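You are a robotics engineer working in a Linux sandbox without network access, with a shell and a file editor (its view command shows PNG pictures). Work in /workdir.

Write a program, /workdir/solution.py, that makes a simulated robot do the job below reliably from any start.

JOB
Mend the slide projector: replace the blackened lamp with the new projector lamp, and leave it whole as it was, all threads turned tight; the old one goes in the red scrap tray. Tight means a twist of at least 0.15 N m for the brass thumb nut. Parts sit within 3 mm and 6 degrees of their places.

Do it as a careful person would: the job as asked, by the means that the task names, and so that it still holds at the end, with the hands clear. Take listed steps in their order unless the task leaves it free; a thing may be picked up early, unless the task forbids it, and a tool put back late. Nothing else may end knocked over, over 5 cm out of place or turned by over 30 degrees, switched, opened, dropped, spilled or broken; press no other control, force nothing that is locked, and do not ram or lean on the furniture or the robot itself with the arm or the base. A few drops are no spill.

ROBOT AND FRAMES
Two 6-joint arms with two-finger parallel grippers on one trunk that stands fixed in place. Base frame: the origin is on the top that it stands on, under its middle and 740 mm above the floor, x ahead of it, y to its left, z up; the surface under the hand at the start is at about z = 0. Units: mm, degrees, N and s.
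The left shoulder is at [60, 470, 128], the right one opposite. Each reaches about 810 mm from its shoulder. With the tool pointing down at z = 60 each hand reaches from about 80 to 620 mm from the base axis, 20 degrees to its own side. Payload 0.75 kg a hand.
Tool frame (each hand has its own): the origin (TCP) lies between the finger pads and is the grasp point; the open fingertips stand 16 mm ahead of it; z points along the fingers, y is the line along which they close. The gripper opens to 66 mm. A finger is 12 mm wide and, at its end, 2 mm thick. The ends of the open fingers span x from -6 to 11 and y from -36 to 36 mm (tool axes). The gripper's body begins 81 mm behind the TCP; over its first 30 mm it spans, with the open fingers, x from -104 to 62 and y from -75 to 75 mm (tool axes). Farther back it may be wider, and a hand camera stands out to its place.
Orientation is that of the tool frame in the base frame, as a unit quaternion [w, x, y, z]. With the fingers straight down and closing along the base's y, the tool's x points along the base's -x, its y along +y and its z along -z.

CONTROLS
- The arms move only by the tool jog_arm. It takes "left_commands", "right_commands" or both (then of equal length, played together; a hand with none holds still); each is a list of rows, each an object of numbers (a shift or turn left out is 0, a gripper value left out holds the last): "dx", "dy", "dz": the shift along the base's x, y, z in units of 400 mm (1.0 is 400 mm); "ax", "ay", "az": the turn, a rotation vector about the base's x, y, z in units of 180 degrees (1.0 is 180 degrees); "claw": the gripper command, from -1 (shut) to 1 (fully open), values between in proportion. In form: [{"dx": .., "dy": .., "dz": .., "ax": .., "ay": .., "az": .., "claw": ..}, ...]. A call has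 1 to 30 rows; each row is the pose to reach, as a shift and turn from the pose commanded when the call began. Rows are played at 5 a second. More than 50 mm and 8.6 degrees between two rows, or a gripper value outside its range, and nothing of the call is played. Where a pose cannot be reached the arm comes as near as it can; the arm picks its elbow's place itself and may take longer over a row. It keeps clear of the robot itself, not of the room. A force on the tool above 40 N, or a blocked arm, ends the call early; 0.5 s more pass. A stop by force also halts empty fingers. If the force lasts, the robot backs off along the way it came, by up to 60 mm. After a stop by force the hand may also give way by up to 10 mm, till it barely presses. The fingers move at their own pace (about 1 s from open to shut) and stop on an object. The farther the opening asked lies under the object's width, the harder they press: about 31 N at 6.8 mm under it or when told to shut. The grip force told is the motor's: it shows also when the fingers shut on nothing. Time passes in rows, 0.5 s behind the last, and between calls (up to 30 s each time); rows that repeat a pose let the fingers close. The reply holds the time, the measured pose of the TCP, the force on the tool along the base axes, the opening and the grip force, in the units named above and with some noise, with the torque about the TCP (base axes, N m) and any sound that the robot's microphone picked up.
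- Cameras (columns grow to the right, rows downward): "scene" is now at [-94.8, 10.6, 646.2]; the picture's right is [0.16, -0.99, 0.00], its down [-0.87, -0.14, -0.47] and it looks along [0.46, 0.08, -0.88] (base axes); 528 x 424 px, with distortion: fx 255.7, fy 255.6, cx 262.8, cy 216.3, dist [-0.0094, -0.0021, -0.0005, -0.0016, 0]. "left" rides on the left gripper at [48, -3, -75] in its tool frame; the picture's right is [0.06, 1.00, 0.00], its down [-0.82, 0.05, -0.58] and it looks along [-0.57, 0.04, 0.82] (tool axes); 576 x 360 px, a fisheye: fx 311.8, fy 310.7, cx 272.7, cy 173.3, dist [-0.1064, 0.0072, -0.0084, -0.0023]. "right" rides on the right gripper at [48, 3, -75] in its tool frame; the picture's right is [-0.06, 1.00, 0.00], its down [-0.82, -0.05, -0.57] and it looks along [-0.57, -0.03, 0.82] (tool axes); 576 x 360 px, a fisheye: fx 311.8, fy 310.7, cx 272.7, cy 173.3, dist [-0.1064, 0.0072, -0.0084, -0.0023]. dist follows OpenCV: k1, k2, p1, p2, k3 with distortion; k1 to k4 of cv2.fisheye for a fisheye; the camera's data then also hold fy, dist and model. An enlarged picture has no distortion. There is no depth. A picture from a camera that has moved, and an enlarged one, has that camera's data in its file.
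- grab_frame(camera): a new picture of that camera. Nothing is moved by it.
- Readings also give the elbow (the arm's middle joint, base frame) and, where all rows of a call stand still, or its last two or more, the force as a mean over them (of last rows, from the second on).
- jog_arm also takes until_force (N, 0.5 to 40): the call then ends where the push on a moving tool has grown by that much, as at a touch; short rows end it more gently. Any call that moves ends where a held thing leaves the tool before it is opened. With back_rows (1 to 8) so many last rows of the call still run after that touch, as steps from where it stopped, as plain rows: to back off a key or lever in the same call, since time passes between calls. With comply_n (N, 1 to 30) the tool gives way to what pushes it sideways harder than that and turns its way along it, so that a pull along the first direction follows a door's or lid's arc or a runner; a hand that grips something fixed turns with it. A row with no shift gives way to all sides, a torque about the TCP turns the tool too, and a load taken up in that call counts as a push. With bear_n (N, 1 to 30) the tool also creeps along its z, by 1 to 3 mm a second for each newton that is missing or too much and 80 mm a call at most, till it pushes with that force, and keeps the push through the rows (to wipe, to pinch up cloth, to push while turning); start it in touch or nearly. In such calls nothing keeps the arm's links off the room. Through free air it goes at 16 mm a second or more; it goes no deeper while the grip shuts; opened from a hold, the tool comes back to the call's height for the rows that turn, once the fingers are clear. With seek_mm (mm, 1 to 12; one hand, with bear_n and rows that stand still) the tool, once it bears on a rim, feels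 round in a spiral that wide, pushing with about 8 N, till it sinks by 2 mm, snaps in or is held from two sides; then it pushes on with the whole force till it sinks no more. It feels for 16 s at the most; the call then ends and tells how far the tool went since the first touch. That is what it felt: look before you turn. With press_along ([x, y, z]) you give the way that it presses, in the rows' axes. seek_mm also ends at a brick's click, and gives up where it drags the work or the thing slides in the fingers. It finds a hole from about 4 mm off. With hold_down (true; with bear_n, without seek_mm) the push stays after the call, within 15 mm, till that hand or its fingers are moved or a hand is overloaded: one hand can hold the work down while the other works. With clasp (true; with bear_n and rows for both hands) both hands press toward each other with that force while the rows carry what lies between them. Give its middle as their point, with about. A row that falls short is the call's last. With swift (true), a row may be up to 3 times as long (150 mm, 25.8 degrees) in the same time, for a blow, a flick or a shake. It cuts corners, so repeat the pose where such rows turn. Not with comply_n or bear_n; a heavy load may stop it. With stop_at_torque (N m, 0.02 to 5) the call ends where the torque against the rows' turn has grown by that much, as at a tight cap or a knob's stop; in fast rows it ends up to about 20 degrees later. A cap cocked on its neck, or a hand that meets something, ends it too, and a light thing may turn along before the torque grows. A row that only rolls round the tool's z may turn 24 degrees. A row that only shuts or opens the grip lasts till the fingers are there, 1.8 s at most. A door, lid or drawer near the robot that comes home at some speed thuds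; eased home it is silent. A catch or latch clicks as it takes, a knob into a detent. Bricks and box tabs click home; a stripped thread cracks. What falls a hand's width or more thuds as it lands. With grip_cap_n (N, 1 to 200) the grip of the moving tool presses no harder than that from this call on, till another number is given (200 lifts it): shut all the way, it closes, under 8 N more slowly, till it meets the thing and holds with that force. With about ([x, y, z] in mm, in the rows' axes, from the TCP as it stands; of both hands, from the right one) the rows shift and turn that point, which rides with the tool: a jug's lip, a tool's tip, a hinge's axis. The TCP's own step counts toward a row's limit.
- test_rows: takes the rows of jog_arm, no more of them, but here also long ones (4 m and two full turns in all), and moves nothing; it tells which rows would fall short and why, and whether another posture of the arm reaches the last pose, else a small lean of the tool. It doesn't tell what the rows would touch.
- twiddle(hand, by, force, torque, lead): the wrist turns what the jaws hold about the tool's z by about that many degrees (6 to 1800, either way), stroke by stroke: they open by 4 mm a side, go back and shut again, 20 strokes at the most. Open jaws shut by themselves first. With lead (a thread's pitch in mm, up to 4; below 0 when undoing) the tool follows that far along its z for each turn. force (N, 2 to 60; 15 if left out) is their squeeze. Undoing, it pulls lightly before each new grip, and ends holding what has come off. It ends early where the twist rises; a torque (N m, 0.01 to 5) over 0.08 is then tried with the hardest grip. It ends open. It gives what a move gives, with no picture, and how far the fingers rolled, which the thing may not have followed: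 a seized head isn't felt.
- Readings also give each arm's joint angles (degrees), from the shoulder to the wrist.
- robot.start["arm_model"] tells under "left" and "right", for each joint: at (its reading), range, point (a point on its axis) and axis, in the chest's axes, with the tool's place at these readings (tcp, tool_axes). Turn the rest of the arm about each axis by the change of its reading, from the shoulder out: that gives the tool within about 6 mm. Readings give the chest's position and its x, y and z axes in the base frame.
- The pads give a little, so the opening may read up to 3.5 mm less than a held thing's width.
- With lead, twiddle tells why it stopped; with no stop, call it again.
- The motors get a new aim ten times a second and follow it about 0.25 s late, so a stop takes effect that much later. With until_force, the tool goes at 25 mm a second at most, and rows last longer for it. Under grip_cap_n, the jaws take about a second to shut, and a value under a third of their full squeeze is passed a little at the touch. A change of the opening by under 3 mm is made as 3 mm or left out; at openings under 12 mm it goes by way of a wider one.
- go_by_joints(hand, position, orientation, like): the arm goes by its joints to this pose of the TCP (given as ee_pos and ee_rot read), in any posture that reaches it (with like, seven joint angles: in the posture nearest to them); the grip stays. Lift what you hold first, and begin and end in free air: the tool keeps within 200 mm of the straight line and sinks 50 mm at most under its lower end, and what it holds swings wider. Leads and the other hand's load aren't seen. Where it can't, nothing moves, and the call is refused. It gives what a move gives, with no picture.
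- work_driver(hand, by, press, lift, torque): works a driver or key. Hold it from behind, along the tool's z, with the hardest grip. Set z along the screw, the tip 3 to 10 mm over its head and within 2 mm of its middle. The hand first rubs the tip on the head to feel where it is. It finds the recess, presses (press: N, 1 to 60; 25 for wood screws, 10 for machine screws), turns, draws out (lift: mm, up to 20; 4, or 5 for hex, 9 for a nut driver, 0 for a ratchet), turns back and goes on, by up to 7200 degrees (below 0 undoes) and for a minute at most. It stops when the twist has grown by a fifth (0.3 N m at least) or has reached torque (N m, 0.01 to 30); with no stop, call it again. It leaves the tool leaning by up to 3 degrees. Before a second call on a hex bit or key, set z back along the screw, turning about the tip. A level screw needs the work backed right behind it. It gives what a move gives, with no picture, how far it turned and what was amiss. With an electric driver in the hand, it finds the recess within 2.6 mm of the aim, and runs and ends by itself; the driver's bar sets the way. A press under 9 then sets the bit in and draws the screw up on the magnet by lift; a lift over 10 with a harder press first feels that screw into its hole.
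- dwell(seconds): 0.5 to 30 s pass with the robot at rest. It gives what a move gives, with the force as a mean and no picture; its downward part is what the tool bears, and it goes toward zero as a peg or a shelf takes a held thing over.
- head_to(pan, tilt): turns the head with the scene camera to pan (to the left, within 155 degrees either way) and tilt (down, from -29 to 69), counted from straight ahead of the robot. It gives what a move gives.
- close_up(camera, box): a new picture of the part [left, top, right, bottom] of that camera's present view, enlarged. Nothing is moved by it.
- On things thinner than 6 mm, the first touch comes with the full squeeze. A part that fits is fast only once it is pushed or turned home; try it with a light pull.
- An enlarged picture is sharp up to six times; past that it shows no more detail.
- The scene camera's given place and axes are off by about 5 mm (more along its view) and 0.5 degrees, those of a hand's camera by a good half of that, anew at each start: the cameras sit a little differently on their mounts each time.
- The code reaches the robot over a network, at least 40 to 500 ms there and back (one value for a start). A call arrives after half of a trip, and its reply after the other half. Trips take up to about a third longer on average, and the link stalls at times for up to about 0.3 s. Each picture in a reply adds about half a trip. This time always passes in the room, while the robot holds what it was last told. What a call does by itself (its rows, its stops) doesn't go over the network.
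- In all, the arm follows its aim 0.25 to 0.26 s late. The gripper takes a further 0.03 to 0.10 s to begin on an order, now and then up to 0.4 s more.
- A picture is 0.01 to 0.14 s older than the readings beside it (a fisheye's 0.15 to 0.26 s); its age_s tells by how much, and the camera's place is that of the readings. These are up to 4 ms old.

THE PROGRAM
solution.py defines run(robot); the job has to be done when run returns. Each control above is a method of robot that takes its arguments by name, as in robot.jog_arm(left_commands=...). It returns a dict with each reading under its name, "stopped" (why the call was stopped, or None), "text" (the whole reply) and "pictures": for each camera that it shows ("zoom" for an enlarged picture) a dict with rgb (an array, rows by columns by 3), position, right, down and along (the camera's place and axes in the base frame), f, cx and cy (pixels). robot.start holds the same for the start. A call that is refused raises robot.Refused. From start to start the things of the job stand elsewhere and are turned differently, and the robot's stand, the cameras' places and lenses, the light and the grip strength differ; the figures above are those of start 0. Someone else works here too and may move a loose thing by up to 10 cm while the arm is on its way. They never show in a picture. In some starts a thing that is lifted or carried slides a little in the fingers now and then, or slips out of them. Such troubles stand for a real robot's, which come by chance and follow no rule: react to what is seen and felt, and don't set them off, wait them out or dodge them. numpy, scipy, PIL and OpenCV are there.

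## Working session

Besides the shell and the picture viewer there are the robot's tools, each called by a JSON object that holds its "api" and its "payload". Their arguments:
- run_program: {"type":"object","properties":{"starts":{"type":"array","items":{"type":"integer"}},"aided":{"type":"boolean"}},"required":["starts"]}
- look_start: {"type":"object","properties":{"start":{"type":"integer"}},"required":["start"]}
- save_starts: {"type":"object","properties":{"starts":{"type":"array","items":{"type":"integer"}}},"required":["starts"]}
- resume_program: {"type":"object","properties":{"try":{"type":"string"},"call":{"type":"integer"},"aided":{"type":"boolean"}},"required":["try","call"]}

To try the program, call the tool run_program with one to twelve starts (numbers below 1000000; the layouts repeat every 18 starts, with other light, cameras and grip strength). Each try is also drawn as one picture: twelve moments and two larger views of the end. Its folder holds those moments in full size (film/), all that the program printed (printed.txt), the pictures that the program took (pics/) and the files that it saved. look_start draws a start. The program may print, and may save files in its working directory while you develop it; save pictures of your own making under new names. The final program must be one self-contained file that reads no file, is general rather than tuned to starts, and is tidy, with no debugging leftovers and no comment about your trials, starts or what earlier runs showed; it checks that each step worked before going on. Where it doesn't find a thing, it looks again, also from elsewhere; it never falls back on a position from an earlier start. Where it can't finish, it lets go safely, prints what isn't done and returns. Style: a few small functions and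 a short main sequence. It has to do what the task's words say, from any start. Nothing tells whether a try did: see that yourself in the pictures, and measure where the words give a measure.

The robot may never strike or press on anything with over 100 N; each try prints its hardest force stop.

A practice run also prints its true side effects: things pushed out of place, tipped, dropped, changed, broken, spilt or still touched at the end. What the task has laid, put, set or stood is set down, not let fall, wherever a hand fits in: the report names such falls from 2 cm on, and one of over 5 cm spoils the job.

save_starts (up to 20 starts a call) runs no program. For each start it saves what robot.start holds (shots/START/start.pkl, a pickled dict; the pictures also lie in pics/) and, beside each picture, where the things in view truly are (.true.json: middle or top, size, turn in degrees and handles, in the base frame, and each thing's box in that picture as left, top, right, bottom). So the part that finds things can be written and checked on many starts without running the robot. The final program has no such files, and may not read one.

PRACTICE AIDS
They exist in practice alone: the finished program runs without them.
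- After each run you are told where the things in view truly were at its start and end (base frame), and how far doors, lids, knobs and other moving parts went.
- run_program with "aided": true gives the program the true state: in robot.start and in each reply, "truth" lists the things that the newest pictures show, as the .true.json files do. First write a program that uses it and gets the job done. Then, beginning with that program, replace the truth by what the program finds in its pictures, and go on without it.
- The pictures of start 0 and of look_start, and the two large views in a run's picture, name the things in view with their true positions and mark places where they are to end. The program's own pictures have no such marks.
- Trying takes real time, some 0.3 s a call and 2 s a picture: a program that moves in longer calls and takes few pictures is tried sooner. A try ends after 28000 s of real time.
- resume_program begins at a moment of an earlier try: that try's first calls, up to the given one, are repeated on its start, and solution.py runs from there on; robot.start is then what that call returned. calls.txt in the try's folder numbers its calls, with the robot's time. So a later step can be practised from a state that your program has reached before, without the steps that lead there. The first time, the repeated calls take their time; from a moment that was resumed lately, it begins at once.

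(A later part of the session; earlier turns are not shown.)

```bash
cd /workdir && for s in 1006 1007; do echo == $s; awk '/STEP 9/,/STEP 11/' runs/034_start$s/log.txt | grep -E 'lower_in|<seat|MISFIT|PRINT|inhand|STEP' | grep -v -E 'swing<|let_go' | cut -c1-190 | head -60; done
```

```text
== 1006
===== STEP 9 put_on ['heat baffle'] t 610.1 cpu 25
   -> heat baffle [ 322.3 -255.9   37.4] axis [ 0.   -0.01  1.  ] yaw -87 inhand [-1.6  0.6  3.2] [-0.01  0.01 -1.  ] err [-2.3 -3.1 -0.4] tilt [0]
  FIT87 r look<lower_in<seat 0.98 n457 0.1s  | heat baffle 0.99 [ 0.   0.1  0.1 -0.5  0.1 -0.2]
   -> heat baffle [155.9 -13.9 192.2] axis [-0.01 -0.01  1.  ] yaw -48 inhand [-1.6  0.5  3.3] [-0.01  0.   -1.  ] err [-0.9 -1.1 -0.2] tilt [1]
634.1 r go<lower_in<seat P[  0.2   0.6 199. ] ln[-0.4  0.2] j6 -128 lag[ 1.9 -0.5  5.2 -0.2] F[-0.6, -0.1, 0.2] Mz0.04 w11.2/33.3  
  FIT88 r sight<lower_in<seat 0.95 n892 0.2s cam [-0.   1.8 -1.   0.2  0.1  0.1] | heat baffle 0.99 [-0.1  0.1 -0.   0.  -0.1 -0. ]
635.4 r go<settle<lower_in P[  0.3   0.2 196.3] ln[-0.6 -0. ] j6 -128 lag[ 2.  -2.3 16.2 -0.2] F[2.0, 9.2, 1.6] Mz-0.08 w11.2/33.0  
636.2 r go<settle<lower_in P[  1.3   0.5 196.4] ln[-0.6 -0. ] j6 -128 lag[ 2.3 -2.1 16.3 -0.3] F[0.5, 6.7, -0.8] Mz0.02 w11.2/33.3  
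637.2 r go<feel<lower_in P[  0.9   0.8 193.8] ln[-0.7  0.2] j6 -128 lag[-1.9 -1.6 15.8  0.1] F[2.4, 9.2, 1.8] Mz0.0 w11.2/32.8  
638.3 r go<feel<lower_in P[  0.4   0.1 193.5] ln[-0.9  0.2] j6 -128 lag[-1.  -1.3 12.9  0.5] F[2.8, 8.0, 3.8] Mz-0.03 w11.2/33.0  
639.9 r go<feel<lower_in P[  0.4   0.3 187.7] ln[-0.5  0.4] j6 -128 lag[-0.6  0.3  4.5  0.3] F[0.2, 1.1, 0.9] Mz-0.03 w11.2/32.7  
641.6 r go<seat<put_on P[  0.5  -0.1 182.1] ln[-2.   1.7] j6 -128 lag[  2.7   0.1 -14.3  -0.3] F[-1.3, 0.5, 23.0] Mz0.0 w11.6/33.4  
644.2 r go<feel<seat P[  0.7   0.3 182.2] ln[-0.9  0.3] j6 -128 lag[ 4.   2.2  7.9 -0.6] F[-2.9, -8.7, -2.0] Mz0.07 w11.2/32.9  
645.6 r go<feel<seat P[  0.7   0.2 182. ] ln[-0.9  0.5] j6 -128 lag[ 3.4 -0.3 -0.2 -0.6] F[1.0, 3.6, 12.0] Mz0.09 w11.2/32.6  
646.5 r go<seat<put_on P[  0.8   0.2 182.1] ln[-0.9  0.5] j6 -128 lag[ 3.1 -0.1  4.2 -0.6] F[-2.0, -3.8, 1.7] Mz0.05 w11.2/32.7  
MISFIT heat baffle [15.4  2.5] [ 2.91 -0.83 14.98  1.07  2.24 -0.29] err [ -2.3  -1.  -15.5] tilt [0]
PRINT Trouble: the heat baffle does not sit right put_on
   -> heat baffle [156.2 -14.3 194.4] axis [ 0.01 -0.01  1.  ] yaw -48 inhand [-1.4  0.4  3.3] [ 0.01  0.01 -1.  ] err [-1.2 -1.7 -2.4] tilt [0]
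  FIT94 r look<lower_in<seat 0.98 n458 0.1s  | heat baffle 0.98 [-0.  -0.1  0.  -0.1  0.1  0. ]
   -> heat baffle [158.3 -15.1 195.6] axis [-0.   -0.01  1.  ] yaw -48 inhand [-1.4  0.4  3.3] [ 0.01  0.   -1.  ] err [-1.3 -1.9 -2.6] tilt [1]
675.2 r go<lower_in<seat P[  2.    0.8 196.6] ln[0.5 0.2] j6 -128 lag[-2.2  0.8  4.6 -0.2] F[0.7, 2.0, 1.3] Mz0.07 w11.2/33.1  
  FIT95 r sight<lower_in<seat 0.97 n889 0.2s cam [ 0.2 -0.2  1.7  0.1 -0.1 -0. ] | heat baffle 0.99 [-0.1  0.1 -0.1  0.  -0.1 -0. ]
676.5 r go<settle<lower_in P[  1.4  -1.1 195.2] ln[ 0.5 -0.3] j6 -129 lag[-2.4  0.1 16.3 -0.2] F[2.2, 5.4, -1.4] Mz0.04 w11.2/33.2  
677.3 r go<settle<lower_in P[  0.7  -0.2 195.1] ln[0.2 0. ] j6 -129 lag[-1.4 -0.7 17.3 -0.3] F[2.3, 4.4, -1.0] Mz0.01 w11.2/33.3  
678.2 r go<settle<lower_in P[  0.6   0.2 197.3] ln[0.4 0.3] j6 -129 lag[-0.9  1.  20.6  0.3] F[0.3, -1.2, -4.3] Mz0.07 w11.2/33.3  
679.6 r go<feel<lower_in P[  0.6   0.5 194.9] ln[-0.1  0.3] j6 -128 lag[ 1.8 -2.2 15.1 -0.1] F[1.6, 10.2, 3.1] Mz-0.07 w11.2/32.5  
681.5 r go<feel<lower_in P[  0.5   0.4 194.8] ln[0.1 0.4] j6 -129 lag[-1.3  0.5 -0.4 -0.1] F[0.6, 4.2, 12.3] Mz0.04 w11.2/32.6  
682.5 r go<feel<lower_in P[  0.6   0.4 194.7] ln[-0.1  0.8] j6 -129 lag[-1.2  0.6 -3.3 -0.1] F[1.3, 3.0, 14.9] Mz0.06 w11.4/32.3  
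683.7 r go<lower_in<seat P[  0.1   0.5 196.6] ln[0.2 0.1] j6 -129 lag[-1.   2.7 11.2 -0.2] F[-1.5, -6.8, -4.7] Mz-0.01 w11.2/32.8  
  FIT96 r sight<lower_in<seat 0.96 n882 0.1s cam [ 0.2  0.1  0.8  0.2 -0.   0. ] | heat baffle 0.99 [-0.  -0.   0.   0.4 -0.1  0.1]
684.9 r go<settle<lower_in P[  1.1   1.3 195.2] ln[0.1 0.6] j6 -128 lag[-2.3 -2.  17.6 -0. ] F[2.3, 9.5, 0.6] Mz0.07 w11.2/32.9  
685.8 r go<settle<lower_in P[  1.2   0.1 196.5] ln[0.2 0.7] j6 -129 lag[-2.2 -2.3 16.9  0. ] F[2.9, 10.4, 0.9] Mz0.09 w11.2/33.2  
687.6 r go<feel<lower_in P[  1.   -0.1 193.5] ln[0.3 0.4] j6 -128 lag[-1.8  0.7  3.8  0.4] F[0.7, 1.0, 4.5] Mz0.01 w11.2/33.4  
689.0 r go<feel<lower_in P[  1.1  -0.3 190.8] ln[0.2 0.4] j6 -128 lag[-1.7 -1.1 16.1  0.1] F[2.9, 9.4, 1.4] Mz0.1 w11.2/33.0  
690.1 r go<feel<lower_in P[  1.2  -0.7 187.2] ln[0.3 0.5] j6 -128 lag[-1.2 -0.6 16.7 -0.2] F[1.9, 9.7, 1.2] Mz0.04 w11.2/33.0  
691.5 r go<feel<lower_in P[  1.3   0.2 186.9] ln[0.3 0.2] j6 -129 lag[ 2.9  3.4 10.2 -0.5] F[-2.2, -9.4, -4.1] Mz0.09 w11.2/33.3  
693.4 r go<seat<put_on P[  1.4  -0.1 182.3] ln[-0.8  1.8] j6 -128 lag[ -1.4   1.  -13.6  -0. ] F[1.0, -1.4, 22.1] Mz0.13 w11.6/33.1  
695.8 r go<feel<seat P[  1.    0.2 182.2] ln[0.3 0.5] j6 -129 lag[-0.9  3.2  7.2  0. ] F[-0.8, -7.9, 0.8] Mz0.1 w11.2/33.0  
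697.0 r go<feel<seat P[  1.2  -0.  182.5] ln[-0.1  1.2] j6 -129 lag[-2.3 -0.6 11.2 -0. ] F[2.8, 8.8, 3.4] Mz0.07 w11.2/33.1  
697.9 r go<seat<put_on P[  1.1  -0.1 182.5] ln[-0.2  1.1] j6 -129 lag[-1.6 -0.5 10.9  0. ] F[2.6, 7.5, 3.7] Mz0.03 w11.2/32.6  
MISFIT heat baffle [19.5  0.7] [ 1.52 -0.43 19.45 -0.14  0.65  0.26] err [  0.2  -5.2 -20. ] tilt [0]
PRINT Trouble: the heat baffle does not sit right put_on
   -> heat baffle [155.6 -13.9 194.6] axis [ 0.01 -0.01  1.  ] yaw -48 inhand [-1.   0.4  3.3] [ 0.01  0.   -1.  ] err [-0.6 -2.1 -2.6] tilt [0]
  FIT102 r look<lower_in<seat 0.97 n465 0.1s  | heat baffle 0.98 [ 0. -0.  0. -0.  0.  0.]
   -> heat baffle [157.8 -13.4 197.9] axis [-0.   -0.01  1.  ] yaw -48 inhand [-1.   0.4  3.3] [ 0.01  0.   -1.  ] err [-0.8 -2.6 -2.9] tilt [1]
729.6 r go<lower_in<seat P[  1.8   1.2 197.3] ln[0.3 0.1] j6 -128 lag[-2.5  0.6  4.7  0.1] F[0.1, 1.5, 1.2] Mz0.04 w11.2/33.5  
  FIT103 r sight<lower_in<seat 0.95 n899 0.1s cam [ 0.3 -0.3  1.5  0.2 -0.   0. ] | heat baffle 0.99 [-0.1  0.1 -0.   0.  -0.1 -0. ]
730.8 r go<settle<lower_in P[  0.9   0.9 195.8] ln[0.4 0. ] j6 -128 lag[-2.7 -1.8 16.7  0.1] F[2.4, 7.7, -0.1] Mz0.08 w11.2/32.9  
731.8 r go<feel<lower_in P[  1.4   0.1 194.5] ln[0.2 0.4] j6 -128 lag[-2.3 -1.1 14.6  0. ] F[2.6, 9.0, 2.2] Mz0.07 w11.2/33.2  
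733.6 r go<feel<lower_in P[  1.6   0.2 188.8] ln[0.6 0.1] j6 -128 lag[-2.1  1.   4.3 -0. ] F[1.0, 0.0, 2.3] Mz0.1 w11.2/33.0  
735.0 r go<feel<lower_in P[  1.3   0.2 187. ] ln[0.4 0.3] j6 -128 lag[-2.4 -1.1 16.7 -0.1] F[2.8, 10.2, 1.4] Mz0.13 w11.2/32.6  
737.3 r go<seat<put_on P[  1.4   0.  162.1] ln[0.5 0. ] j6 -129 lag[-1.5  1.1  4.3  0.1] F[1.2, 0.6, 1.6] Mz0.08 w11.2/33.7  
738.7 r go<feel<seat P[  1.5  -0.  159.9] ln[0.3 0.2] j6 -128 lag[-1.5  0.  16.   0.4] F[1.4, 7.7, 0.4] Mz-0.09 w11.2/33.4  
740.8 r go<feel<seat P[  1.6  -0.2 159. ] ln[0.2 0.2] j6 -128 lag[-1.2  1.3  1.5 -0.2] F[1.3, 1.3, 6.6] Mz0.01 w11.2/32.7  
741.8 r go<feel<seat P[  1.5  -0.2 158.9] ln[0.3 0.3] j6 -128 lag[-0.6  1.2 -0.8 -0.1] F[1.1, 1.5, 12.8] Mz0.05 w11.2/33.1  
742.6 r go<seat<put_on P[  1.5  -0.1 158.9] ln[0.3 0.3] j6 -128 lag[-0.8  0.6  2.9 -0.1] F[-0.3, -1.6, 3.7] Mz0.01 w11.2/32.8  
MISFIT heat baffle [0.4 0.5] [-0.41 -0.19  0.07  0.17  0.33  0.27] err [-0.3 -3.1 -0.6] tilt [0]
===== STEP 10 put_on ['hood'] t 746.4 cpu 30
PRINT Trouble: the fingers met something at the hood grip<pick<pick_up<fetch<put_on
   -> hood [ -78.8 -159.4  101.5] axis [-0.    0.01  1.  ] yaw -13 inhand [  2.8  -0.4 131.1] [-0.21  0.01 -0.98] err [-0.2 -2.6 -0.5] tilt [0]
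== 1007
===== STEP 9 put_on ['heat baffle'] t 518.2 cpu 20
PRINT Trouble: the heat baffle is not where it should be lose<rows<go<lift_out<pick<pick_up<fetch<put_on
   -> heat baffle [280.9 539.9  40.4] axis [ 0.01 -0.01  1.  ] yaw 8 inhand [-1.4  0.4  2.7] [ 0.01 -0.   -1.  ] err [-6.9 -0.9 -3.4] tilt [0]
  FIT75 l look<lower_in<seat 0.97 n443 0.1s  | heat baffle 0.98 [-0.1  0.1  0.1  0.4  0.3 -0.1]
   -> heat baffle [154.8 173.5 192.4] axis [ 0.   -0.01  1.  ] yaw -82 inhand [-1.5  0.3  2.8] [ 0.01  0.01 -1.  ] err [-4.8  1.5 -0.4] tilt [0]
563.1 l go<lower_in<seat P[  2.6  -0.5 198.4] ln[0.7 0.1] j6 -10 lag[ 1.3  1.8  7.5 -0. ] F[0.8, -6.2, 1.3] Mz0.02 w11.3/32.5  
  FIT76 l sight<lower_in<seat 0.92 n852 0.2s cam [ 0.1  0.8  0.7  0.2 -0.1  0.2] | heat baffle 0.99 [ 0.   0.  -0.  -0.  -0.1  0.1]
564.2 l go<settle<lower_in P[  0.3  -0.3 196.7] ln[0.7 0.1] j6 -10 lag[1.5 0.1 6.5 0.1] F[1.5, -5.9, 0.1] Mz0.11 w11.3/33.0  
565.0 l go<settle<lower_in P[  0.7   1.8 195.6] ln[0.7 0.6] j6 -10 lag[ 1.9 -5.3  6.3  0.1] F[-1.5, 5.3, -3.3] Mz0.01 w11.3/32.9  
565.8 l go<settle<lower_in P[  2.  -0. 196.] ln[0.3 0.2] j6 -10 lag[-0.3 -3.4  6.1 -0.3] F[-1.1, 5.1, -3.9] Mz-0.04 w11.3/32.4  
566.6 l go<settle<lower_in P[  2.5   0.4 195.8] ln[0.8 0.4] j6 -10 lag[0.5 2.1 7.7 0.2] F[1.9, -5.8, 0.8] Mz-0.02 w11.3/32.9  
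567.4 l go<settle<lower_in P[ -0.1   0.4 196.1] ln[0.5 0.3] j6 -10 lag[0.3 1.6 7.5 0.2] F[1.0, -4.2, 0.1] Mz0.03 w11.3/33.1  
568.9 l go<feel<lower_in P[  1.    1.3 192.9] ln[0.5 0.3] j6 -10 lag[ 0.1 -0.7  1.   0.5] F[-0.6, 1.2, 7.8] Mz-0.09 w11.3/33.1  
569.9 l go<feel<lower_in P[  1.    1.3 192.8] ln[0.8 0.4] j6 -10 lag[-2.2 -1.4 -1.6 -0.6] F[2.0, -0.8, 12.6] Mz-0.02 w11.3/33.1  
570.9 l go<feel<lower_in P[  1.    1.3 192.9] ln[1.1 0.5] j6 -10 lag[-2.2 -1.5 -4.9 -0.5] F[1.4, 1.1, 13.4] Mz-0.06 w11.3/32.6  
572.1 l go<lower_in<seat P[  0.1  -0.8 197.2] ln[0.3 0.4] j6 -10 lag[ 0.7 -4.6  8.  -0.1] F[-1.0, 4.9, -5.1] Mz-0.06 w11.3/32.9  
  FIT77 l sight<lower_in<seat 0.92 n870 0.2s cam [ 0.2  0.5  0.2  0.2 -0.1  0. ] | heat baffle 0.99 [-0.   0.  -0.1  0.3 -0.   0.1]
573.2 l go<settle<lower_in P[  1.2  -0.7 196.1] ln[0.5 0.4] j6 -9 lag[ 0.7 -0.8  1.2  0.1] F[0.3, -0.5, 1.5] Mz-0.06 w11.3/33.6  
574.0 l go<settle<lower_in P[  0.6  -0.7 195.5] ln[0.6 0.4] j6 -9 lag[ 2.3  0.8  8.2 -0.2] F[0.3, -5.0, -0.4] Mz0.09 w11.3/33.5  
574.9 l go<settle<lower_in P[  0.5  -0.1 195.7] ln[0.4 0.4] j6 -10 lag[ 3.6 -3.7  7.3 -0.1] F[-0.9, 2.6, -3.7] Mz0.09 w11.3/33.3  
576.2 l go<feel<lower_in P[  1.4   0.3 192.4] ln[0.3 0.6] j6 -9 lag[ 0.3 -0.8  1.7 -0. ] F[0.1, -0.4, 2.1] Mz-0.05 w11.3/33.0  
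577.3 l go<feel<lower_in P[  1.4   0.2 190.8] ln[0.8 0.8] j6 -9 lag[-0.7  0.4  6.8 -0.4] F[2.7, -5.9, 0.6] Mz0.08 w11.3/32.5  
578.7 l go<feel<lower_in P[  1.4   0.2 185. ] ln[0.4 0.6] j6 -9 lag[ 1.7 -0.3  3.3  0. ] F[-1.2, 0.9, 0.1] Mz0.07 w11.3/33.2  
580.3 l go<seat<put_on P[  1.6   0.3 180.6] ln[2.1 0.8] j6 -9 lag[  1.6  -0.  -16.7   0. ] F[-2.9, 8.0, 37.4] Mz0.08 w11.3/32.5  
582.7 l go<feel<seat P[  2.1   0.1 180.9] ln[0.7 0.6] j6 -9 lag[ 2.8 -2.9  4.3  0.5] F[-1.3, 5.1, 0.2] Mz-0.05 w11.3/33.3  
584.2 l go<feel<seat P[  1.9   0.2 180.8] ln[1.2 0.7] j6 -9 lag[ 1.7  0.2 -3.9  0.3] F[-1.0, -1.3, 12.6] Mz-0.02 w11.3/32.9  
585.0 l go<seat<put_on P[  1.9   0.2 180.9] ln[1.2 0.7] j6 -9 lag[ 2.1 -0.8  0.8  0.3] F[-0.2, -0.3, 4.2] Mz-0.1 w11.3/32.6  
MISFIT heat baffle [13.3  8.8] [ 0.    1.01 13.4   8.5  -2.24  0.42] err [ -4.3  -0.7 -13.8] tilt [0]
PRINT Trouble: the heat baffle does not sit right put_on
   -> heat baffle [155.9 173.4 196. ] axis [-0.   -0.01  1.  ] yaw -81 inhand [0.9 0.3 3. ] [ 0.05  0.   -1.  ] err [-4.9  1.6 -1. ] tilt [0]
  FIT84 l look<lower_in<seat 0.96 n465 0.1s  | heat baffle 0.99 [-0.  0. -0.  0.  0. -0.]
   -> heat baffle [156.3 172.6 194.6] axis [-0. -0.  1.] yaw -81 inhand [0.9 0.2 3. ] [ 0.05  0.01 -1.  ] err [-4.3  1.4 -1.6] tilt [1]
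610.1 l go<lower_in<seat P[  2.6   0.3 200.3] ln[2.6 0.2] j6 -10 lag[-0.2  0.2  6.7 -0.5] F[1.8, -4.9, 0.6] Mz0.05 w11.3/33.0  
  FIT85 l sight<lower_in<seat 0.91 n848 0.2s cam [-0.2  0.8  0.4  0.  -0.  -0. ] | heat baffle 0.99 [ 0.  -0.  -0.  -0.1 -0.1  0.1]
611.2 l go<settle<lower_in P[  3.4   0.2 195.9] ln[2.6 0.4] j6 -10 lag[-0.1 -0.7  0.8 -0.6] F[0.7, -0.5, 1.7] Mz0.11 w11.3/33.0  
612.1 l go<settle<lower_in P[  0.7  -0.3 195.1] ln[1.8 0.1] j6 -10 lag[ 1.  -0.1  8.4 -0.2] F[0.4, -2.1, -2.9] Mz0.06 w11.3/33.3  
612.9 l go<settle<lower_in P[  2.5  -0.6 197.6] ln[2.8 0.1] j6 -10 lag[ 3.  -3.9 12.3 -0.2] F[-0.2, -0.1, -3.7] Mz0.07 w11.3/33.2  
613.7 l go<settle<lower_in P[  3.5   0.3 197.2] ln[2.9 0.1] j6 -10 lag[ 3.5 -4.3  5.3 -0.1] F[-1.6, 4.1, -2.7] Mz0.08 w11.3/32.5  
614.5 l go<settle<lower_in P[  3.5   0.8 194.8] ln[2.3 0.4] j6 -10 lag[-0.6 -0.2  1.6  0. ] F[1.4, 0.2, -0.2] Mz-0.06 w11.3/33.3  
615.5 l go<feel<lower_in P[  3.5  -0.2 192.8] ln[2.9 0.3] j6 -10 lag[0.9 1.3 6.3 0.5] F[1.6, -5.9, 0.7] Mz-0.09 w11.3/33.2  
616.9 l go<feel<lower_in P[  3.   -0.3 188.2] ln[2.8 0.2] j6 -10 lag[ 1.6 -0.5  1.4 -0.2] F[-0.8, -0.9, 0.7] Mz0.05 w11.3/32.6  
617.7 l go<feel<lower_in P[  2.9  -0.  186.9] ln[2.8 0.2] j6 -10 lag[ 1.5 -0.9  2.3 -0.2] F[-0.8, -1.0, 1.3] Mz0.04 w11.3/33.3  
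619.5 l go<seat<put_on P[  3.5  -0.9 179.4] ln[4.2 0.5] j6 -10 lag[  2.2   0.3 -15.8   0.2] F[-5.1, 6.7, 33.8] Mz0.11 w12.0/32.8  
621.9 l go<feel<seat P[  3.2   0.1 172.8] ln[1.9 0.1] j6 -10 lag[ 2.6 -4.5 10.7  0.4] F[-0.5, 1.6, -5.0] Mz-0.07 w11.3/33.2  
623.1 l go<feel<seat P[  3.   -0.1 175. ] ln[2.4 0.2] j6 -10 lag[1.2 0.4 6.7 0.2] F[1.9, -5.5, -0.6] Mz-0.05 w11.3/33.2  
624.1 l go<feel<seat P[  3.2  -0.1 175. ] ln[2.9 0.1] j6 -10 lag[ 1.2  0.5  4.2 -0.2] F[0.6, -4.7, 0.5] Mz0.09 w11.3/33.0  
625.5 l go<feel<seat P[  3.7   0.2 169.4] ln[2.9 0.2] j6 -10 lag[ 2.   0.4  0.8 -0.1] F[-0.2, -0.4, 1.8] Mz0.05 w11.3/32.3  
626.5 l go<feel<seat P[  3.2   0.1 166. ] ln[2.8 0.1] j6 -10 lag[ 2.1 -0.2  1.6  0.4] F[-1.4, -1.0, 2.0] Mz-0.04 w11.3/32.7  
627.5 l go<feel<seat P[  3.2   0.2 163.5] ln[2.8 0.1] j6 -10 lag[ 0.  -0.8  1.7  0.1] F[0.4, -0.3, 2.1] Mz0.01 w11.3/32.5  
628.5 l go<feel<seat P[  2.4  -0.2 161.2] ln[2.3 0.1] j6 -10 lag[ 0.3 -0.9  1.4  0. ] F[1.0, -1.4, -0.4] Mz0.06 w11.3/32.9  
629.3 l go<feel<seat P[  2.9   0.  158.6] ln[2.6 0. ] j6 -10 lag[ 0.4 -0.9  2.2  0.1] F[0.6, -0.2, 3.6] Mz-0.03 w11.3/32.9  
630.1 l go<feel<seat P[  2.9   0.  158.5] ln[2.7 0.1] j6 -10 lag[ 0.2 -1.   0.2  0. ] F[0.7, -1.5, 10.5] Mz-0.03 w11.3/32.8  
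631.1 l go<feel<seat P[  2.9   0.  158.5] ln[3.2 0.1] j6 -10 lag[ 0.2 -1.  -3.3  0. ] F[-0.7, 2.1, 15.3] Mz0.02 w11.3/33.2  
632.0 l go<seat<put_on P[  2.9   0.  158.5] ln[3.3 0.2] j6 -10 lag[ 0.1 -1.3  0.3 -0. ] F[0.2, -0.8, 10.2] Mz-0.01 w11.3/33.2  
MISFIT heat baffle [0.6 0.4] [ 0.27  0.47 -0.18  0.04  0.41 -0.04] err [-5.4  1.9 -0.3] tilt [0]
===== STEP 10 put_on ['hood'] t 635.4 cpu 25
   -> hood [-19.1 277.9 104.6] axis [0.01 0.01 1.  ] yaw -77 inhand [ -1.1   0.4 129.4] [ 0.   -0.01 -1.  ] err [-3.9  1.1 -1.6] tilt [0]
  FIT90 l look<lower_in<seat 0.99 n268 0.0s  | hood 0.99 [-0.  -0.   0.1  0.4  0.1  0. ]
   -> hood [156.8 173.8 258.2] axis [-0.  0.  1.] yaw -81 inhand [ -1.1   0.4 129.6] [ 0.  0. -1.] err [-4.8  1.2  0.8] tilt [1]
659.3 l go<lower_in<seat P[  1.5   0.8 293.8] ln[ 0.3 -0.1] j6 -9 lag[-1.6  3.   8.5 -0.2] F[2.8, -6.3, 0.8] Mz-0.08 w23.5/32.6  
```

```bash
cd /workdir && for d in runs/0[12]*_start* runs/03*_start*; do [ -f $d/log.txt ] && awk -v n=$(basename $d) '/STEP 9 /,/STEP 10/{ if($0 ~ /inhand/){match($0,/inhand \[[^]]*\]/); ih=substr($0,RSTART,RLENGTH)} if($0 ~ /go<feel<lower_in/){f=1} else if(f && $0 ~ /go<seat</){ f=0; match($0,/P\[[^]]*\]/); p=substr($0,RSTART,RLENGTH); match($0,/F\[[^]]*\]/); print n,p,substr($0,RSTART,RLENGTH),ih}}' $d/log.txt; done | cut -c1-120
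```

```text
022_start0 P[  2.8   0.4 161.6] F[0.9, -0.7, 0.6] inhand [0.6 0.3 1.7]
024_start1 P[  1.5  -0.3 163.3] F[1.1, -0.5, 1.1] inhand [-0.9 -0.1  3.5]
027_start2 P[  1.5   0.3 163.4] F[0.0, 0.1, 1.1] inhand [-1.4 -0.1  4.3]
027_start3 P[  3.2  -0.3 165.1] F[-0.1, -0.5, 0.9] inhand [1.  0.1 4.4]
027_start9 P[  1.4  -0.7 164.1] F[-0.5, -0.7, 1.3] inhand [-0.7 -0.   3.7]
028_start22 P[  2.4  -0.5 164. ] F[-0.7, -0.5, 1.7] inhand [-0.5  0.1  4.6]
028_start23 P[  2.3   0.6 164.1] F[1.7, -0.1, 1.2] inhand [-0.6  0.4  2. ]
028_start25 P[  2.1   0.6 162.3] F[-0.5, -0.5, 1.4] inhand [-0.3  0.4  3.9]
028_start26 P[  0.6   1.5 182.6] F[2.3, 3.1, 12.5] inhand [-2.3  0.5  3.8]
028_start28 P[  2.7  -0.5 186.1] F[0.8, 3.1, 7.0] inhand [-1.2 -0.6  4.3]
029_start29 P[  2.6   0.5 165.1] F[1.0, -1.2, 0.7] inhand [1.4 0.1 4.2]
029_start30 P[  6.1  -1.9 163.7] F[-0.6, 0.1, 0.6] inhand [ 4.2 -0.1  2.4]
029_start31 P[  2.6   0.6 168.8] F[0.1, -1.3, 1.1] inhand [0.1 0.3 3.5]
029_start32 P[  1.4   0.1 166.1] F[1.1, 0.4, 1.3] inhand [-0.7 -0.3  5.1]
029_start33 P[  1.3   0.5 164.8] F[-0.1, -1.4, 1.3] inhand [-0.7  0.1  5.2]
029_start42 P[  1.6   0.1 166.5] F[2.3, -5.6, 0.1] inhand [-0.8  0.1  2.8]
034_start1006 P[  0.5  -0.1 182.1] F[-1.3, 0.5, 23.0] inhand [-1.6  0.5  3.3]
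034_start1006 P[  1.4  -0.1 182.3] F[1.0, -1.4, 22.1] inhand [-1.4  0.4  3.3]
034_start1006 P[  1.4   0.  162.1] F[1.2, 0.6, 1.6] inhand [-1.   0.4  3.3]
034_start1007 P[  1.6   0.3 180.6] F[-2.9, 8.0, 37.4] inhand [-1.5  0.3  2.8]
034_start1007 P[  3.5  -0.9 179.4] F[-5.1, 6.7, 33.8] inhand [0.9 0.2 3. ]
034_start1008 P[  2.5   0.9 161.1] F[0.6, -0.6, 1.6] inhand [-0.3  0.6  1.6]
034_start1009 P[  2.4   0.7 181.4] F[0.1, 4.2, 26.1] inhand [-0.   0.2  3. ]
034_start2000 P[  4.1   0.1 163. ] F[0.2, -1.0, 1.4] inhand [0.9 0.2 3.2]
034_start3009 P[  2.5  -0.4 161.9] F[0.8, -0.3, 0.9] inhand [-0.2 -0.1  3.1]
034_start5011 P[  6.1  -0.1 163.2] F[4.6, -7.5, 0.1] inhand [-0.2 -0.1  2.8]
034_start6001 P[  1.8  -0.8 173. ] F[-0.4, -1.6, 1.5] inhand [-0.3 -0.1  2.4]
034_start7008 P[  3.3  -0.2 160.7] F[1.8, 0.5, 1.2] inhand [ 0.  -0.6  1.3]
034_start8002 P[  4.4   0.2 179.8] F[-0.5, -3.3, 31.0] inhand [ 1.3 -0.3  2.4]
034_start8002 P[  0.9  -0.4 161.9] F[-0.5, 0.8, 1.5] inhand [-0.9 -0.3  2.1]
034_start9011 P[  2.9  -0.  160.5] F[-0.6, -0.2, 1.2] inhand [0.6 0.8 2.2]
```

```bash
cd /workdir && awk '/STEP 10/,/STEP 11/' runs/034_start1007/log.txt | grep -E 'lower_in|<seat|MISFIT|PRINT|inhand|STEP' | grep -v -E 'swing<|let_go' | cut -c1-200 | head -42; echo; awk '/STEP 11/,/STEP 12/' runs/034_start1006/log.txt | grep -E -B3 -A3 'MISFIT|TIGHTEN' | cut -c1-200
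```

```text
===== STEP 10 put_on ['hood'] t 635.4 cpu 25
   -> hood [-19.1 277.9 104.6] axis [0.01 0.01 1.  ] yaw -77 inhand [ -1.1   0.4 129.4] [ 0.   -0.01 -1.  ] err [-3.9  1.1 -1.6] tilt [0]
  FIT90 l look<lower_in<seat 0.99 n268 0.0s  | hood 0.99 [-0.  -0.   0.1  0.4  0.1  0. ]
   -> hood [156.8 173.8 258.2] axis [-0.  0.  1.] yaw -81 inhand [ -1.1   0.4 129.6] [ 0.  0. -1.] err [-4.8  1.2  0.8] tilt [1]
659.3 l go<lower_in<seat P[  1.5   0.8 293.8] ln[ 0.3 -0.1] j6 -9 lag[-1.6  3.   8.5 -0.2] F[2.8, -6.3, 0.8] Mz-0.08 w23.5/32.6  
  FIT91 l sight<lower_in<seat 0.98 n312 0.1s cam [-0.2  0.2 -0.  -0.  -0.1 -0. ] | hood 0.99 [ 0.2  0.  -0.1 -0.1 -0.1 -0.3]
660.4 l go<settle<lower_in P[  2.3  -0.5 289. ] ln[ 0.5 -0. ] j6 -9 lag[-0.9  3.4  9.4 -0.7] F[1.7, -5.6, -0.3] Mz0.03 w23.5/32.9  
661.2 l go<settle<lower_in P[  1.9   1.1 289.3] ln[0.2 0. ] j6 -10 lag[ 2.7 -0.6  9.1  0.2] F[-2.4, 5.0, -8.8] Mz0.05 w23.5/33.3  
662.0 l go<settle<lower_in P[  1.8   0.6 289.3] ln[-0.1 -0. ] j6 -9 lag[-0.3 -1.4  9.  -0. ] F[-1.0, 4.8, -8.3] Mz-0.11 w23.5/32.9  
663.0 l go<feel<lower_in P[  1.6   0.7 286.8] ln[0.2 0. ] j6 -10 lag[-1.9  3.1  9.3 -0.4] F[2.7, -6.0, -0.2] Mz0.05 w23.5/33.1  
664.0 l go<feel<lower_in P[  0.8   0.6 283.6] ln[0.1 0.1] j6 -10 lag[-1.7  2.3  9.4  0.2] F[2.3, -6.7, 0.6] Mz-0.07 w23.5/32.9  
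665.1 l go<feel<lower_in P[  1.7   0.7 279.6] ln[0.1 0.1] j6 -10 lag[-1.6  2.7  9.7  0.2] F[2.9, -5.9, 0.0] Mz-0.07 w23.5/32.7  
666.3 l go<feel<lower_in P[  0.9   0.6 280.8] ln[0. 0.] j6 -10 lag[-0.8  0.4 14.8  0.2] F[1.0, 0.6, -7.2] Mz-0.04 w23.5/32.6  
669.9 l go<lower_in<seat P[ -0.1   0.4 202.9] ln[0.6 0.3] j6 -9 lag[-0.4 -1.1  7.2 -0. ] F[2.0, -2.5, -1.1] Mz-0.01 w23.5/32.5  
  FIT92 l sight<lower_in<seat 0.97 n390 0.1s cam [-0.  -0.4 -0.2 -0.1 -0.  -0.1] | hood 0.99 [-0.  -0.   6.   0.2  0.4  0.2]
671.0 l go<settle<lower_in P[  0.3   0.7 201.3] ln[0.2 0.2] j6 -10 lag[ 0.5 -6.  10.7  0.1] F[-1.4, 4.9, -6.4] Mz-0.08 w23.5/32.5  
671.8 l go<settle<lower_in P[  1.4   0.4 202.8] ln[0.2 0.2] j6 -9 lag[ 0.5 -5.4 10.2  0.2] F[-1.7, 5.2, -6.9] Mz-0.07 w23.5/33.2  
672.6 l go<settle<lower_in P[  2.6   0.2 204.8] ln[ 0.5 -0. ] j6 -10 lag[ 0.6 -3.9 14.   0.2] F[0.0, 0.5, -6.1] Mz0.01 w23.5/32.7  
673.4 l go<settle<lower_in P[  1.6   0.2 203.5] ln[0.6 0.2] j6 -9 lag[ 0.2 -0.4  9.1  0.2] F[2.0, -6.2, -2.1] Mz-0.04 w23.5/32.6  
674.8 l go<feel<lower_in P[  1.5   2.5 201.7] ln[0.8 0.1] j6 -10 lag[ 1.3 -1.3  2.   0.5] F[-1.2, -0.4, 4.5] Mz-0.03 w23.5/33.1  
675.8 l go<feel<lower_in P[  1.4   2.5 201.6] ln[0.8 0.1] j6 -9 lag[-1.7 -2.4 -0.9 -0.2] F[1.8, 0.1, 11.1] Mz-0.13 w23.5/33.4  
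677.0 l go<lower_in<seat P[  2.2   1.4 206.4] ln[0.5 0.1] j6 -9 lag[ 0.2 -4.6  9.6 -0.3] F[-1.1, 3.9, -7.5] Mz-0.05 w23.5/32.6  
  FIT93 l sight<lower_in<seat 0.98 n415 0.1s cam [ 0.3 -0.2  0.1 -0.1 -0.  -0.1] | hood 1.00 [ 0.   0.  -0.   0.1  0.   0. ]
678.1 l go<settle<lower_in P[  1.1   0.2 202.7] ln[0.5 0.1] j6 -9 lag[-0.8 -1.1  9.6 -0.2] F[2.2, -6.7, -1.5] Mz-0.01 w23.5/33.0  
678.9 l go<settle<lower_in P[  2.2   0.4 204.3] ln[0.9 0.3] j6 -9 lag[ 0.5 -4.3 14.4 -0.8] F[-0.1, 0.3, -6.7] Mz0.06 w23.5/33.2  
679.7 l go<settle<lower_in P[  1.1   0.3 202.9] ln[0.4 0.2] j6 -10 lag[-0.5 -1.1  3.6 -0.5] F[1.5, -1.1, -1.9] Mz0.02 w23.5/33.3  
680.7 l go<feel<lower_in P[  2.3   0.2 199.6] ln[0.4 0.2] j6 -9 lag[-0.1 -1.4  3.7  0.1] F[-0.5, -1.0, -0.8] Mz-0.06 w23.5/32.9  
681.7 l go<feel<lower_in P[  2.5   0.3 197.3] ln[0.5 0.2] j6 -9 lag[-0.6  0.1  8.9  0.1] F[2.4, -5.9, -1.7] Mz-0.02 w23.5/33.3  
682.5 l go<feel<lower_in P[  2.7   0.2 196. ] ln[0.7 0.3] j6 -9 lag[-0.3  0.3  7.7  0.1] F[2.4, -5.5, -1.0] Mz-0.08 w23.5/32.3  
683.5 l go<seat<put_on P[  2.9   0.7 192.5] ln[0.8 0.4] j6 -9 lag[2.1 1.3 7.1 0.6] F[-0.1, -3.4, -1.2] Mz-0.06 w23.5/32.9  
684.3 l go<feel<seat P[  2.9   0.7 192.1] ln[0.8 0.4] j6 -9 lag[1.5 1.1 7.2 0.6] F[1.4, -4.6, -1.3] Mz-0.06 w23.5/32.9  
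685.3 l go<feel<seat P[  2.6   0.7 189.8] ln[1.  0.4] j6 -9 lag[1.6 0.7 6.9 0.5] F[1.6, -6.3, 0.2] Mz-0.08 w23.5/33.3  
686.7 l go<feel<seat P[  2.6   0.7 189.6] ln[0.9 0.3] j6 -9 lag[ 2.  -0.4 -1.4  0.5] F[-0.9, 1.5, 11.5] Mz-0.12 w23.7/33.6  
687.5 l go<seat<put_on P[  2.6   0.7 189.6] ln[0.9 0.3] j6 -9 lag[ 2.4 -1.7  2.9  0.5] F[-2.6, 2.1, 2.0] Mz-0.1 w23.7/33.0  
MISFIT hood [4.  0.7] [-0.69  1.37  3.76  0.08  0.73  0.08] err [-5.1  0.7  0.6] tilt [0]
PRINT Trouble: the hood does not sit right put_on
   -> hood [156.3 173.6 264.2] axis [-0.   -0.02  1.  ] yaw -82 inhand [  0.2   0.3 129.3] [ 0.  0. -1.] err [-5.3  1.4 -0.2] tilt [1]
  FIT98 l look<lower_in<seat 0.95 n273 0.0s  | hood 0.97 [ 0. -0.  0. -0. -0.  0.]
   -> hood [155.5 174.6 258.3] axis [-0. -0.  1.] yaw -82 inhand [  0.2   0.4 129.3] [ 0.  0. -1.] err [-4.5  1.4 -0.3] tilt [0]
714.0 l go<lower_in<seat P[  4.1   0.1 292.4] ln[0.3 0. ] j6 -10 lag[-1.1  4.1  9.2  0.1] F[1.0, -6.1, -0.6] Mz0.05 w23.5/33.1  
  FIT99 l sight<lower_in<seat 0.98 n306 0.1s cam [ 0.  -0.3 -0.3  0.2 -0.   0. ] | hood 0.98 [-0.2 -0.1  0.1  0.1  0.1  0.3]
715.1 l go<settle<lower_in P[  2.9   0.1 288.6] ln[0.2 0. ] j6 -10 lag[-2.3  3.3 10.   0.1] F[2.0, -6.7, 1.0] Mz-0.06 w23.5/33.5  

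950.4 r twist<tighten<tighten P[  1.5  42.  191.7] ln[-0.   0.2] j6 121 lag[-0.4 -0.9 12.1 -1.4] F[0.3, -0.3, 0.6] Mz0.26 w22.2/33.0  
951.9 r twist<tighten<tighten P[  2.6  42.7 191.5] ln[0.  0.1] j6 116 lag[-1.6 -0.5 12.3 -1.4] F[1.1, 0.0, 1.1] Mz0.21 w21.9/33.4  
952.9 r jaws<tighten<tighten P[  1.8  42.5 191.6] ln[-0.2  0.1] j6 116 lag[-0.9 -1.  12.2 -1.1] F[1.6, 4.2, 2.4] Mz0.08 w32.9/0.1  
TIGHTEN 0.163
954.3 r roll<screw_on<put_on P[  2.5  41.4 191.6] ln[ 0.1 -0.2] j6 160 lag[-0.6  0.3 12.2 -0.3] F[-1.2, -0.1, 0.5] Mz-0.04 w32.9/0.0  
955.2 r go<settle<screw_on P[ -1.1  37.8 191.2] ln[0.1 0. ] j6 161 lag[-1.9 -3.5 20.  -0.2] F[3.0, 12.2, 3.7] Mz-0.04 w32.9/0.0  
956.0 r go<settle<screw_on P[  1.4  36.3 191.4] ln[ 0.3 -0.7] j6 161 lag[ 1.8 -3.7 20.1 -1.5] F[2.4, 9.7, 2.5] Mz0.08 w32.9/0.0  
--
968.7 r twist<tighten<tighten P[ -0.5  36.4 192.6] ln[0.1 0.2] j6 126 lag[-0.3 -2.1 19.4 -1.7] F[1.8, 7.5, -0.1] Mz0.38 w22.6/33.2  
970.1 r twist<tighten<tighten P[ -0.8  36.  192.6] ln[0.1 0.3] j6 121 lag[ 0.2 -2.1 19.4 -1.7] F[2.1, 1.0, -0.2] Mz0.34 w22.4/32.5  
971.2 r jaws<tighten<tighten P[ -0.7  35.8 192.7] ln[0.2 0.3] j6 120 lag[ 0.3 -1.8 19.3 -0.9] F[0.2, 3.2, -0.2] Mz0.1 w33.4/0.1  
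TIGHTEN 0.284
972.4 r go<screw_on<put_on P[ -1.2  36.9 226.8] ln[0.  0.4] j6 120 lag[ 0.4 -0.4 12.2 -1. ] F[-2.1, -11.0, -4.8] Mz-0.06 w33.4/0.0  
  FIT120 r sight<misfit<misfit 0.82 n591 0.1s cam [ 1.6 -0.9  0.3 -0.2 -0.1 -0.3] | thumb nut 0.92 [ 1.4 -1.4  0.1 -0.   0.1  0. ] | hood 0.99 [ 0.2 -0.2 -0.1  0.   0.1 -0. ]
MISFIT thumb nut [2.5 0.1] [ 1.95  0.1   1.53 -0.07  0.06  0.05] err [-1.  -1.4 -1. ] tilt [0, 0]
PRINT Trouble: the thumb nut does not sit right put_on
975.0 r jaws<back_off<recover P[ -0.6  36.8 226.6] ln[0.1 0.3] j6 120 lag[ 0.3 -0.3 12.1 -0.9] F[0.5, 0.3, 1.0] Mz0.0 w43.5/0.1  
976.5 r go<back_off<recover P[ -1.4  36.6 261.1] ln[-0.1  0.4] j6 120 lag[ 0.6 -1.3 11.1 -0.9] F[-2.9, -10.3, -6.4] Mz-0.09 w43.5/0.0  
--
1008.4 r twist<tighten<tighten P[ -0.7  36.9 193.8] ln[-0.  0.] j6 97 lag[ 1.9  0.1 13.7 -1.8] F[0.2, 2.0, 1.4] Mz0.36 w22.4/33.0  
1009.8 r twist<tighten<tighten P[ -1.4  36.4 194.1] ln[-0.3 -0.1] j6 92 lag[ 2.7 -0.1 13.5 -1.9] F[1.4, 2.3, 2.6] Mz0.29 w22.4/33.1  
1010.9 r jaws<tighten<tighten P[ -1.3  36.8 194. ] ln[-0.2  0. ] j6 91 lag[ 2.4 -0.3 13.6 -1.2] F[0.4, 2.3, 1.4] Mz0.06 w32.5/0.0  
TIGHTEN 0.283
1012.1 r go<screw_on<put_on P[ -0.9  36.4 225.6] ln[-0.  -0.3] j6 91 lag[ 2.8  1.5 12.9 -1.2] F[-4.0, -10.8, -4.8] Mz0.03 w32.5/0.1  
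  FIT122 r sight<misfit<misfit 0.82 n601 0.1s cam [-0.2 -1.   0.6 -0.2  0.3 -0.5] | thumb nut 0.93 [ 1.2 -1.  -0.7 -0.2  0.1  0. ] | hood 0.99 [ 0.  -0.  -0.   0.   0.1  0.1]
MISFIT thumb nut [2.  0.2] [ 1.53  0.16  1.28 -0.18 -0.07  0.02] err [-0.8 -1.6 -0.8] tilt [0, 0]
CHECKPOINT 11 calls 789 True
===== STEP 12 put_on ['thumb nut'] t 1012.1 cpu 34
```

```bash
cd /workdir && awk '/STEP 0/,/STEP 1 /' runs/034_start9011/log.txt | cut -c1-200 | grep -v -E '^   ->' | awk 'NR<=14 || /PRINT|CAL|swing/ {print NR": "$0}' | head -60; awk '/STEP 0/,/STEP 1 /' runs/034_start9011/log.txt | grep -c FIT
```

```text
1: ===== STEP 0 prepare [] t 0 cpu 0
2: 1.2 l swing<swing<rest B[279.4 470.4 344.6] ln[5.4 0.1] j6 0 lag F[3.6, -0.6, 3.5] Mz0.06 w66.1/0.1  
3: 4.0 r swing<swing<peer B[ 218.6 -317.   184.1] ln[0.1 0. ] j6 -2 lag F[3.9, 1.6, 2.2] Mz0.03 w66.1/0.0  
4:   FIT0 r look<spot<find 0.00 n0 0.2s 
5:   FIT1 r look<spot<find 0.00 n0 0.2s 
6:   FIT2 r look<spot<find 0.00 n0 0.1s 
7:   FIT3 r look<spot<find 0.00 n0 0.2s 
8: 8.0 r swing<swing<peer B[ 380.6 -317.8  182.4] ln[-0.3 -0. ] j6 117 lag F[-5.3, -2.2, -1.6] Mz-0.05 w66.1/0.0  
9:   FIT4 r look<spot<find 0.43 n58 1.9s  | projector 0.52 [ 0.1 -5.9  1.3  0.   0.2  8.8]
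10:   FIT5 r look<spot<find 0.36 n206 2.2s  | projector 0.50 [12.2  4.5 -1.7  0.   0.5  8.2] | hood 0.03 [-1.   0.3  0.5 -0.  -0.  -0.2]
11:   FIT6 r look<spot<find 0.46 n139 2.0s  | projector 0.57 [ 5.6 -5.6 -3.5  0.  -0.6  5.4] | thumb nut 0.50 [-4.2 -1.5  1.  -0.2 -0.2 -0.4] | thumb nut 0.17 [-1.3 -0.4  0.  -0.  -0.1  0.5] | hood 0.49 [
12:   FIT7 r look<spot<find 0.40 n78 1.8s  | projector 0.23 [-0.6  5.1  3.2 -0.3  0.7 -3.3] | thumb nut 0.33 [-3.3 -2.  -1.2  0.4 -0.3 -0.4] | thumb nut 0.03 [-0.6 -0.2 -0.   0.  -0.   0.2] | hood 0.35 [ 
13: 19.1 r swing<swing<rest B[ 280.6 -469.1  343. ] ln[4.9 0.1] j6 1 lag F[0.9, 0.9, -3.8] Mz0.06 w66.1/0.0  
14: 20.8 l swing<swing<peer B[219.8 316.4 181.4] ln[-0.  -0.1] j6 1 lag F[1.5, -0.6, 1.7] Mz-0.07 w66.1/0.0  
19: 32.7 l swing<swing<peer B[248.4 157.6 178.6] ln[-0.3  0.3] j6 116 lag F[-0.9, 5.6, -2.1] Mz-0.04 w66.1/0.0  
24: 49.5 l swing<swing<rest B[280.4 470.3 342.5] ln[ 4.9 -0.1] j6 0 lag F[0.0, -1.6, -2.8] Mz0.07 w66.1/0.1  
25: 51.8 r swing<swing<peer B[  87.3 -349.5  184.5] ln[0.1 0.1] j6 -3 lag F[1.9, 1.9, 2.2] Mz0.07 w66.1/0.1  
30: 57.3 r swing<swing<peer B[ 224.  -265.1  182.9] ln[-0.  0.] j6 123 lag F[-3.4, -2.6, -1.9] Mz-0.07 w66.1/0.1  
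35: 61.5 r swing<swing<rest B[ 280.3 -469.5  343.5] ln[ 5.2 -0.1] j6 0 lag F[0.0, 0.6, -3.7] Mz0.1 w66.1/0.1  
36: 63.8 l swing<swing<peer B[ 86.6 349.2 181.7] ln[ 0.  -0.2] j6 3 lag F[2.1, -1.1, 3.0] Mz-0.06 w66.1/0.1  
41: 79.0 l swing<swing<peer B[ 27.8 200.4 180.9] ln[-0.1 -0.1] j6 122 lag F[1.6, 4.4, -2.1] Mz-0.06 w66.1/0.0  
46: PRINT Trouble: the projector is not to be found find<survey<prepare
49: 85.9 l swing<swing<rest B[281.1 470.1 343.5] ln[4.9 0. ] j6 0 lag F[-0.4, -1.4, -3.2] Mz0.07 w66.1/0.1  
50: 88.8 r swing<swing<peer B[ 220.  -318.1  183.3] ln[0.2 0.2] j6 -1 lag F[1.4, 0.3, 2.4] Mz0.06 w66.1/0.0  
55: 92.8 r swing<swing<peer B[ 380.3 -317.8  183.8] ln[-0.  0.] j6 117 lag F[-4.9, -1.2, -1.3] Mz-0.05 w66.1/0.1  
60: 104.4 r swing<swing<rest B[ 281.2 -470.5  342.7] ln[4.9 0.1] j6 0 lag F[0.3, 1.2, -3.0] Mz0.07 w66.1/0.0  
61: 106.0 l swing<swing<peer B[219.2 315.2 180.2] ln[-0.2  0.2] j6 2 lag F[3.0, -1.9, 1.5] Mz-0.04 w66.1/0.1  
69: 118.1 l swing<swing<peer B[162.4 202.5 301.6] ln[-0.   0.2] j6 1 lag F[-0.3, 4.3, -4.7] Mz-0.03 w66.1/0.1  
71: 120.4 l swing<swing<peer P[-43.7  -3.  242.5] ln[-0.1 -0.1] j6 86 lag F[-0.7, 6.6, -3.2] Mz-0.06 w66.1/0.1  
73: 122.6 l swing<swing<peer B[164.4 204.1 206.5] ln[  8.8 -21.6] j6 -3 lag F[0.4, -3.7, 1.9] Mz0.06 w66.1/0.0  
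75: 124.7 l swing<swing<peer B[259.1 145.6 242.6] ln[-0.   0.2] j6 -94 lag F[-4.0, 4.3, -2.3] Mz0.07 w66.1/0.1  
77: 128.6 l swing<swing<peer P[-18.  -50.6 242. ] ln[0. 0.] j6 132 lag F[-1.4, 7.3, -3.2] Mz-0.07 w66.1/0.1  
79: 131.3 l swing<swing<rest B[286.1 467.6 340.1] ln[ 6.5 -1.1] j6 0 lag F[3.4, -0.8, 4.3] Mz0.05 w66.1/0.0  
80: CAL left [ 0.63  0.38  0.44  0.91 -1.76  3.96] [-0.39  0.96  0.2  -0.32 -0.1   0.07] [ 1.11 -1.84  0.39 -0.05  0.18 -0.04] [188.55 102.77] 12.797975779037655 err [0.4 0.2 0.3] tilt [0]
84: 136.4 r swing<swing<peer B[168.2 -21.8 281.3] ln[ 3.  11.7] j6 -1 lag F[-2.2, -7.3, -4.0] Mz0.0 w66.1/0.0  
86: 138.8 r swing<swing<peer B[260.1  55.4 238.7] ln[ 2.9 11.3] j6 86 lag F[-3.6, -7.0, -2.3] Mz-0.1 w66.1/0.0  
88: 141.2 r swing<swing<peer B[181.9   6.4 206.5] ln[ 5.8 22.4] j6 -1 lag F[2.6, 7.4, 1.8] Mz0.06 w66.1/0.0  
90: 143.0 r swing<swing<peer P[-54.3 -30.9 236.3] ln[ 5.9 11.1] j6 -57 lag F[-1.5, -10.7, -4.3] Mz0.06 w66.1/0.0  
92: 144.7 r swing<swing<peer B[186.6  23.5 226.3] ln[ 3.  11.3] j6 -2 lag F[2.1, 10.5, 3.0] Mz-0.05 w66.1/0.0  
94: 147.4 r swing<swing<rest B[ 280.1 -478.   348. ] ln[ 6.5 -3.2] j6 0 lag F[2.8, 1.0, 2.6] Mz-0.09 w66.1/0.1  
95: CAL right [-0.74 -0.07 -0.36  3.45 -0.56  1.5 ] [-1.11  1.43  0.15  0.06 -0.2  -0.15] [-1.75  1.36 -2.3  -0.16  0.02  0.17] [191.88 101.88] 13.388467735710416 err [-2.9  1.1  0.3] tilt [0]
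59
```

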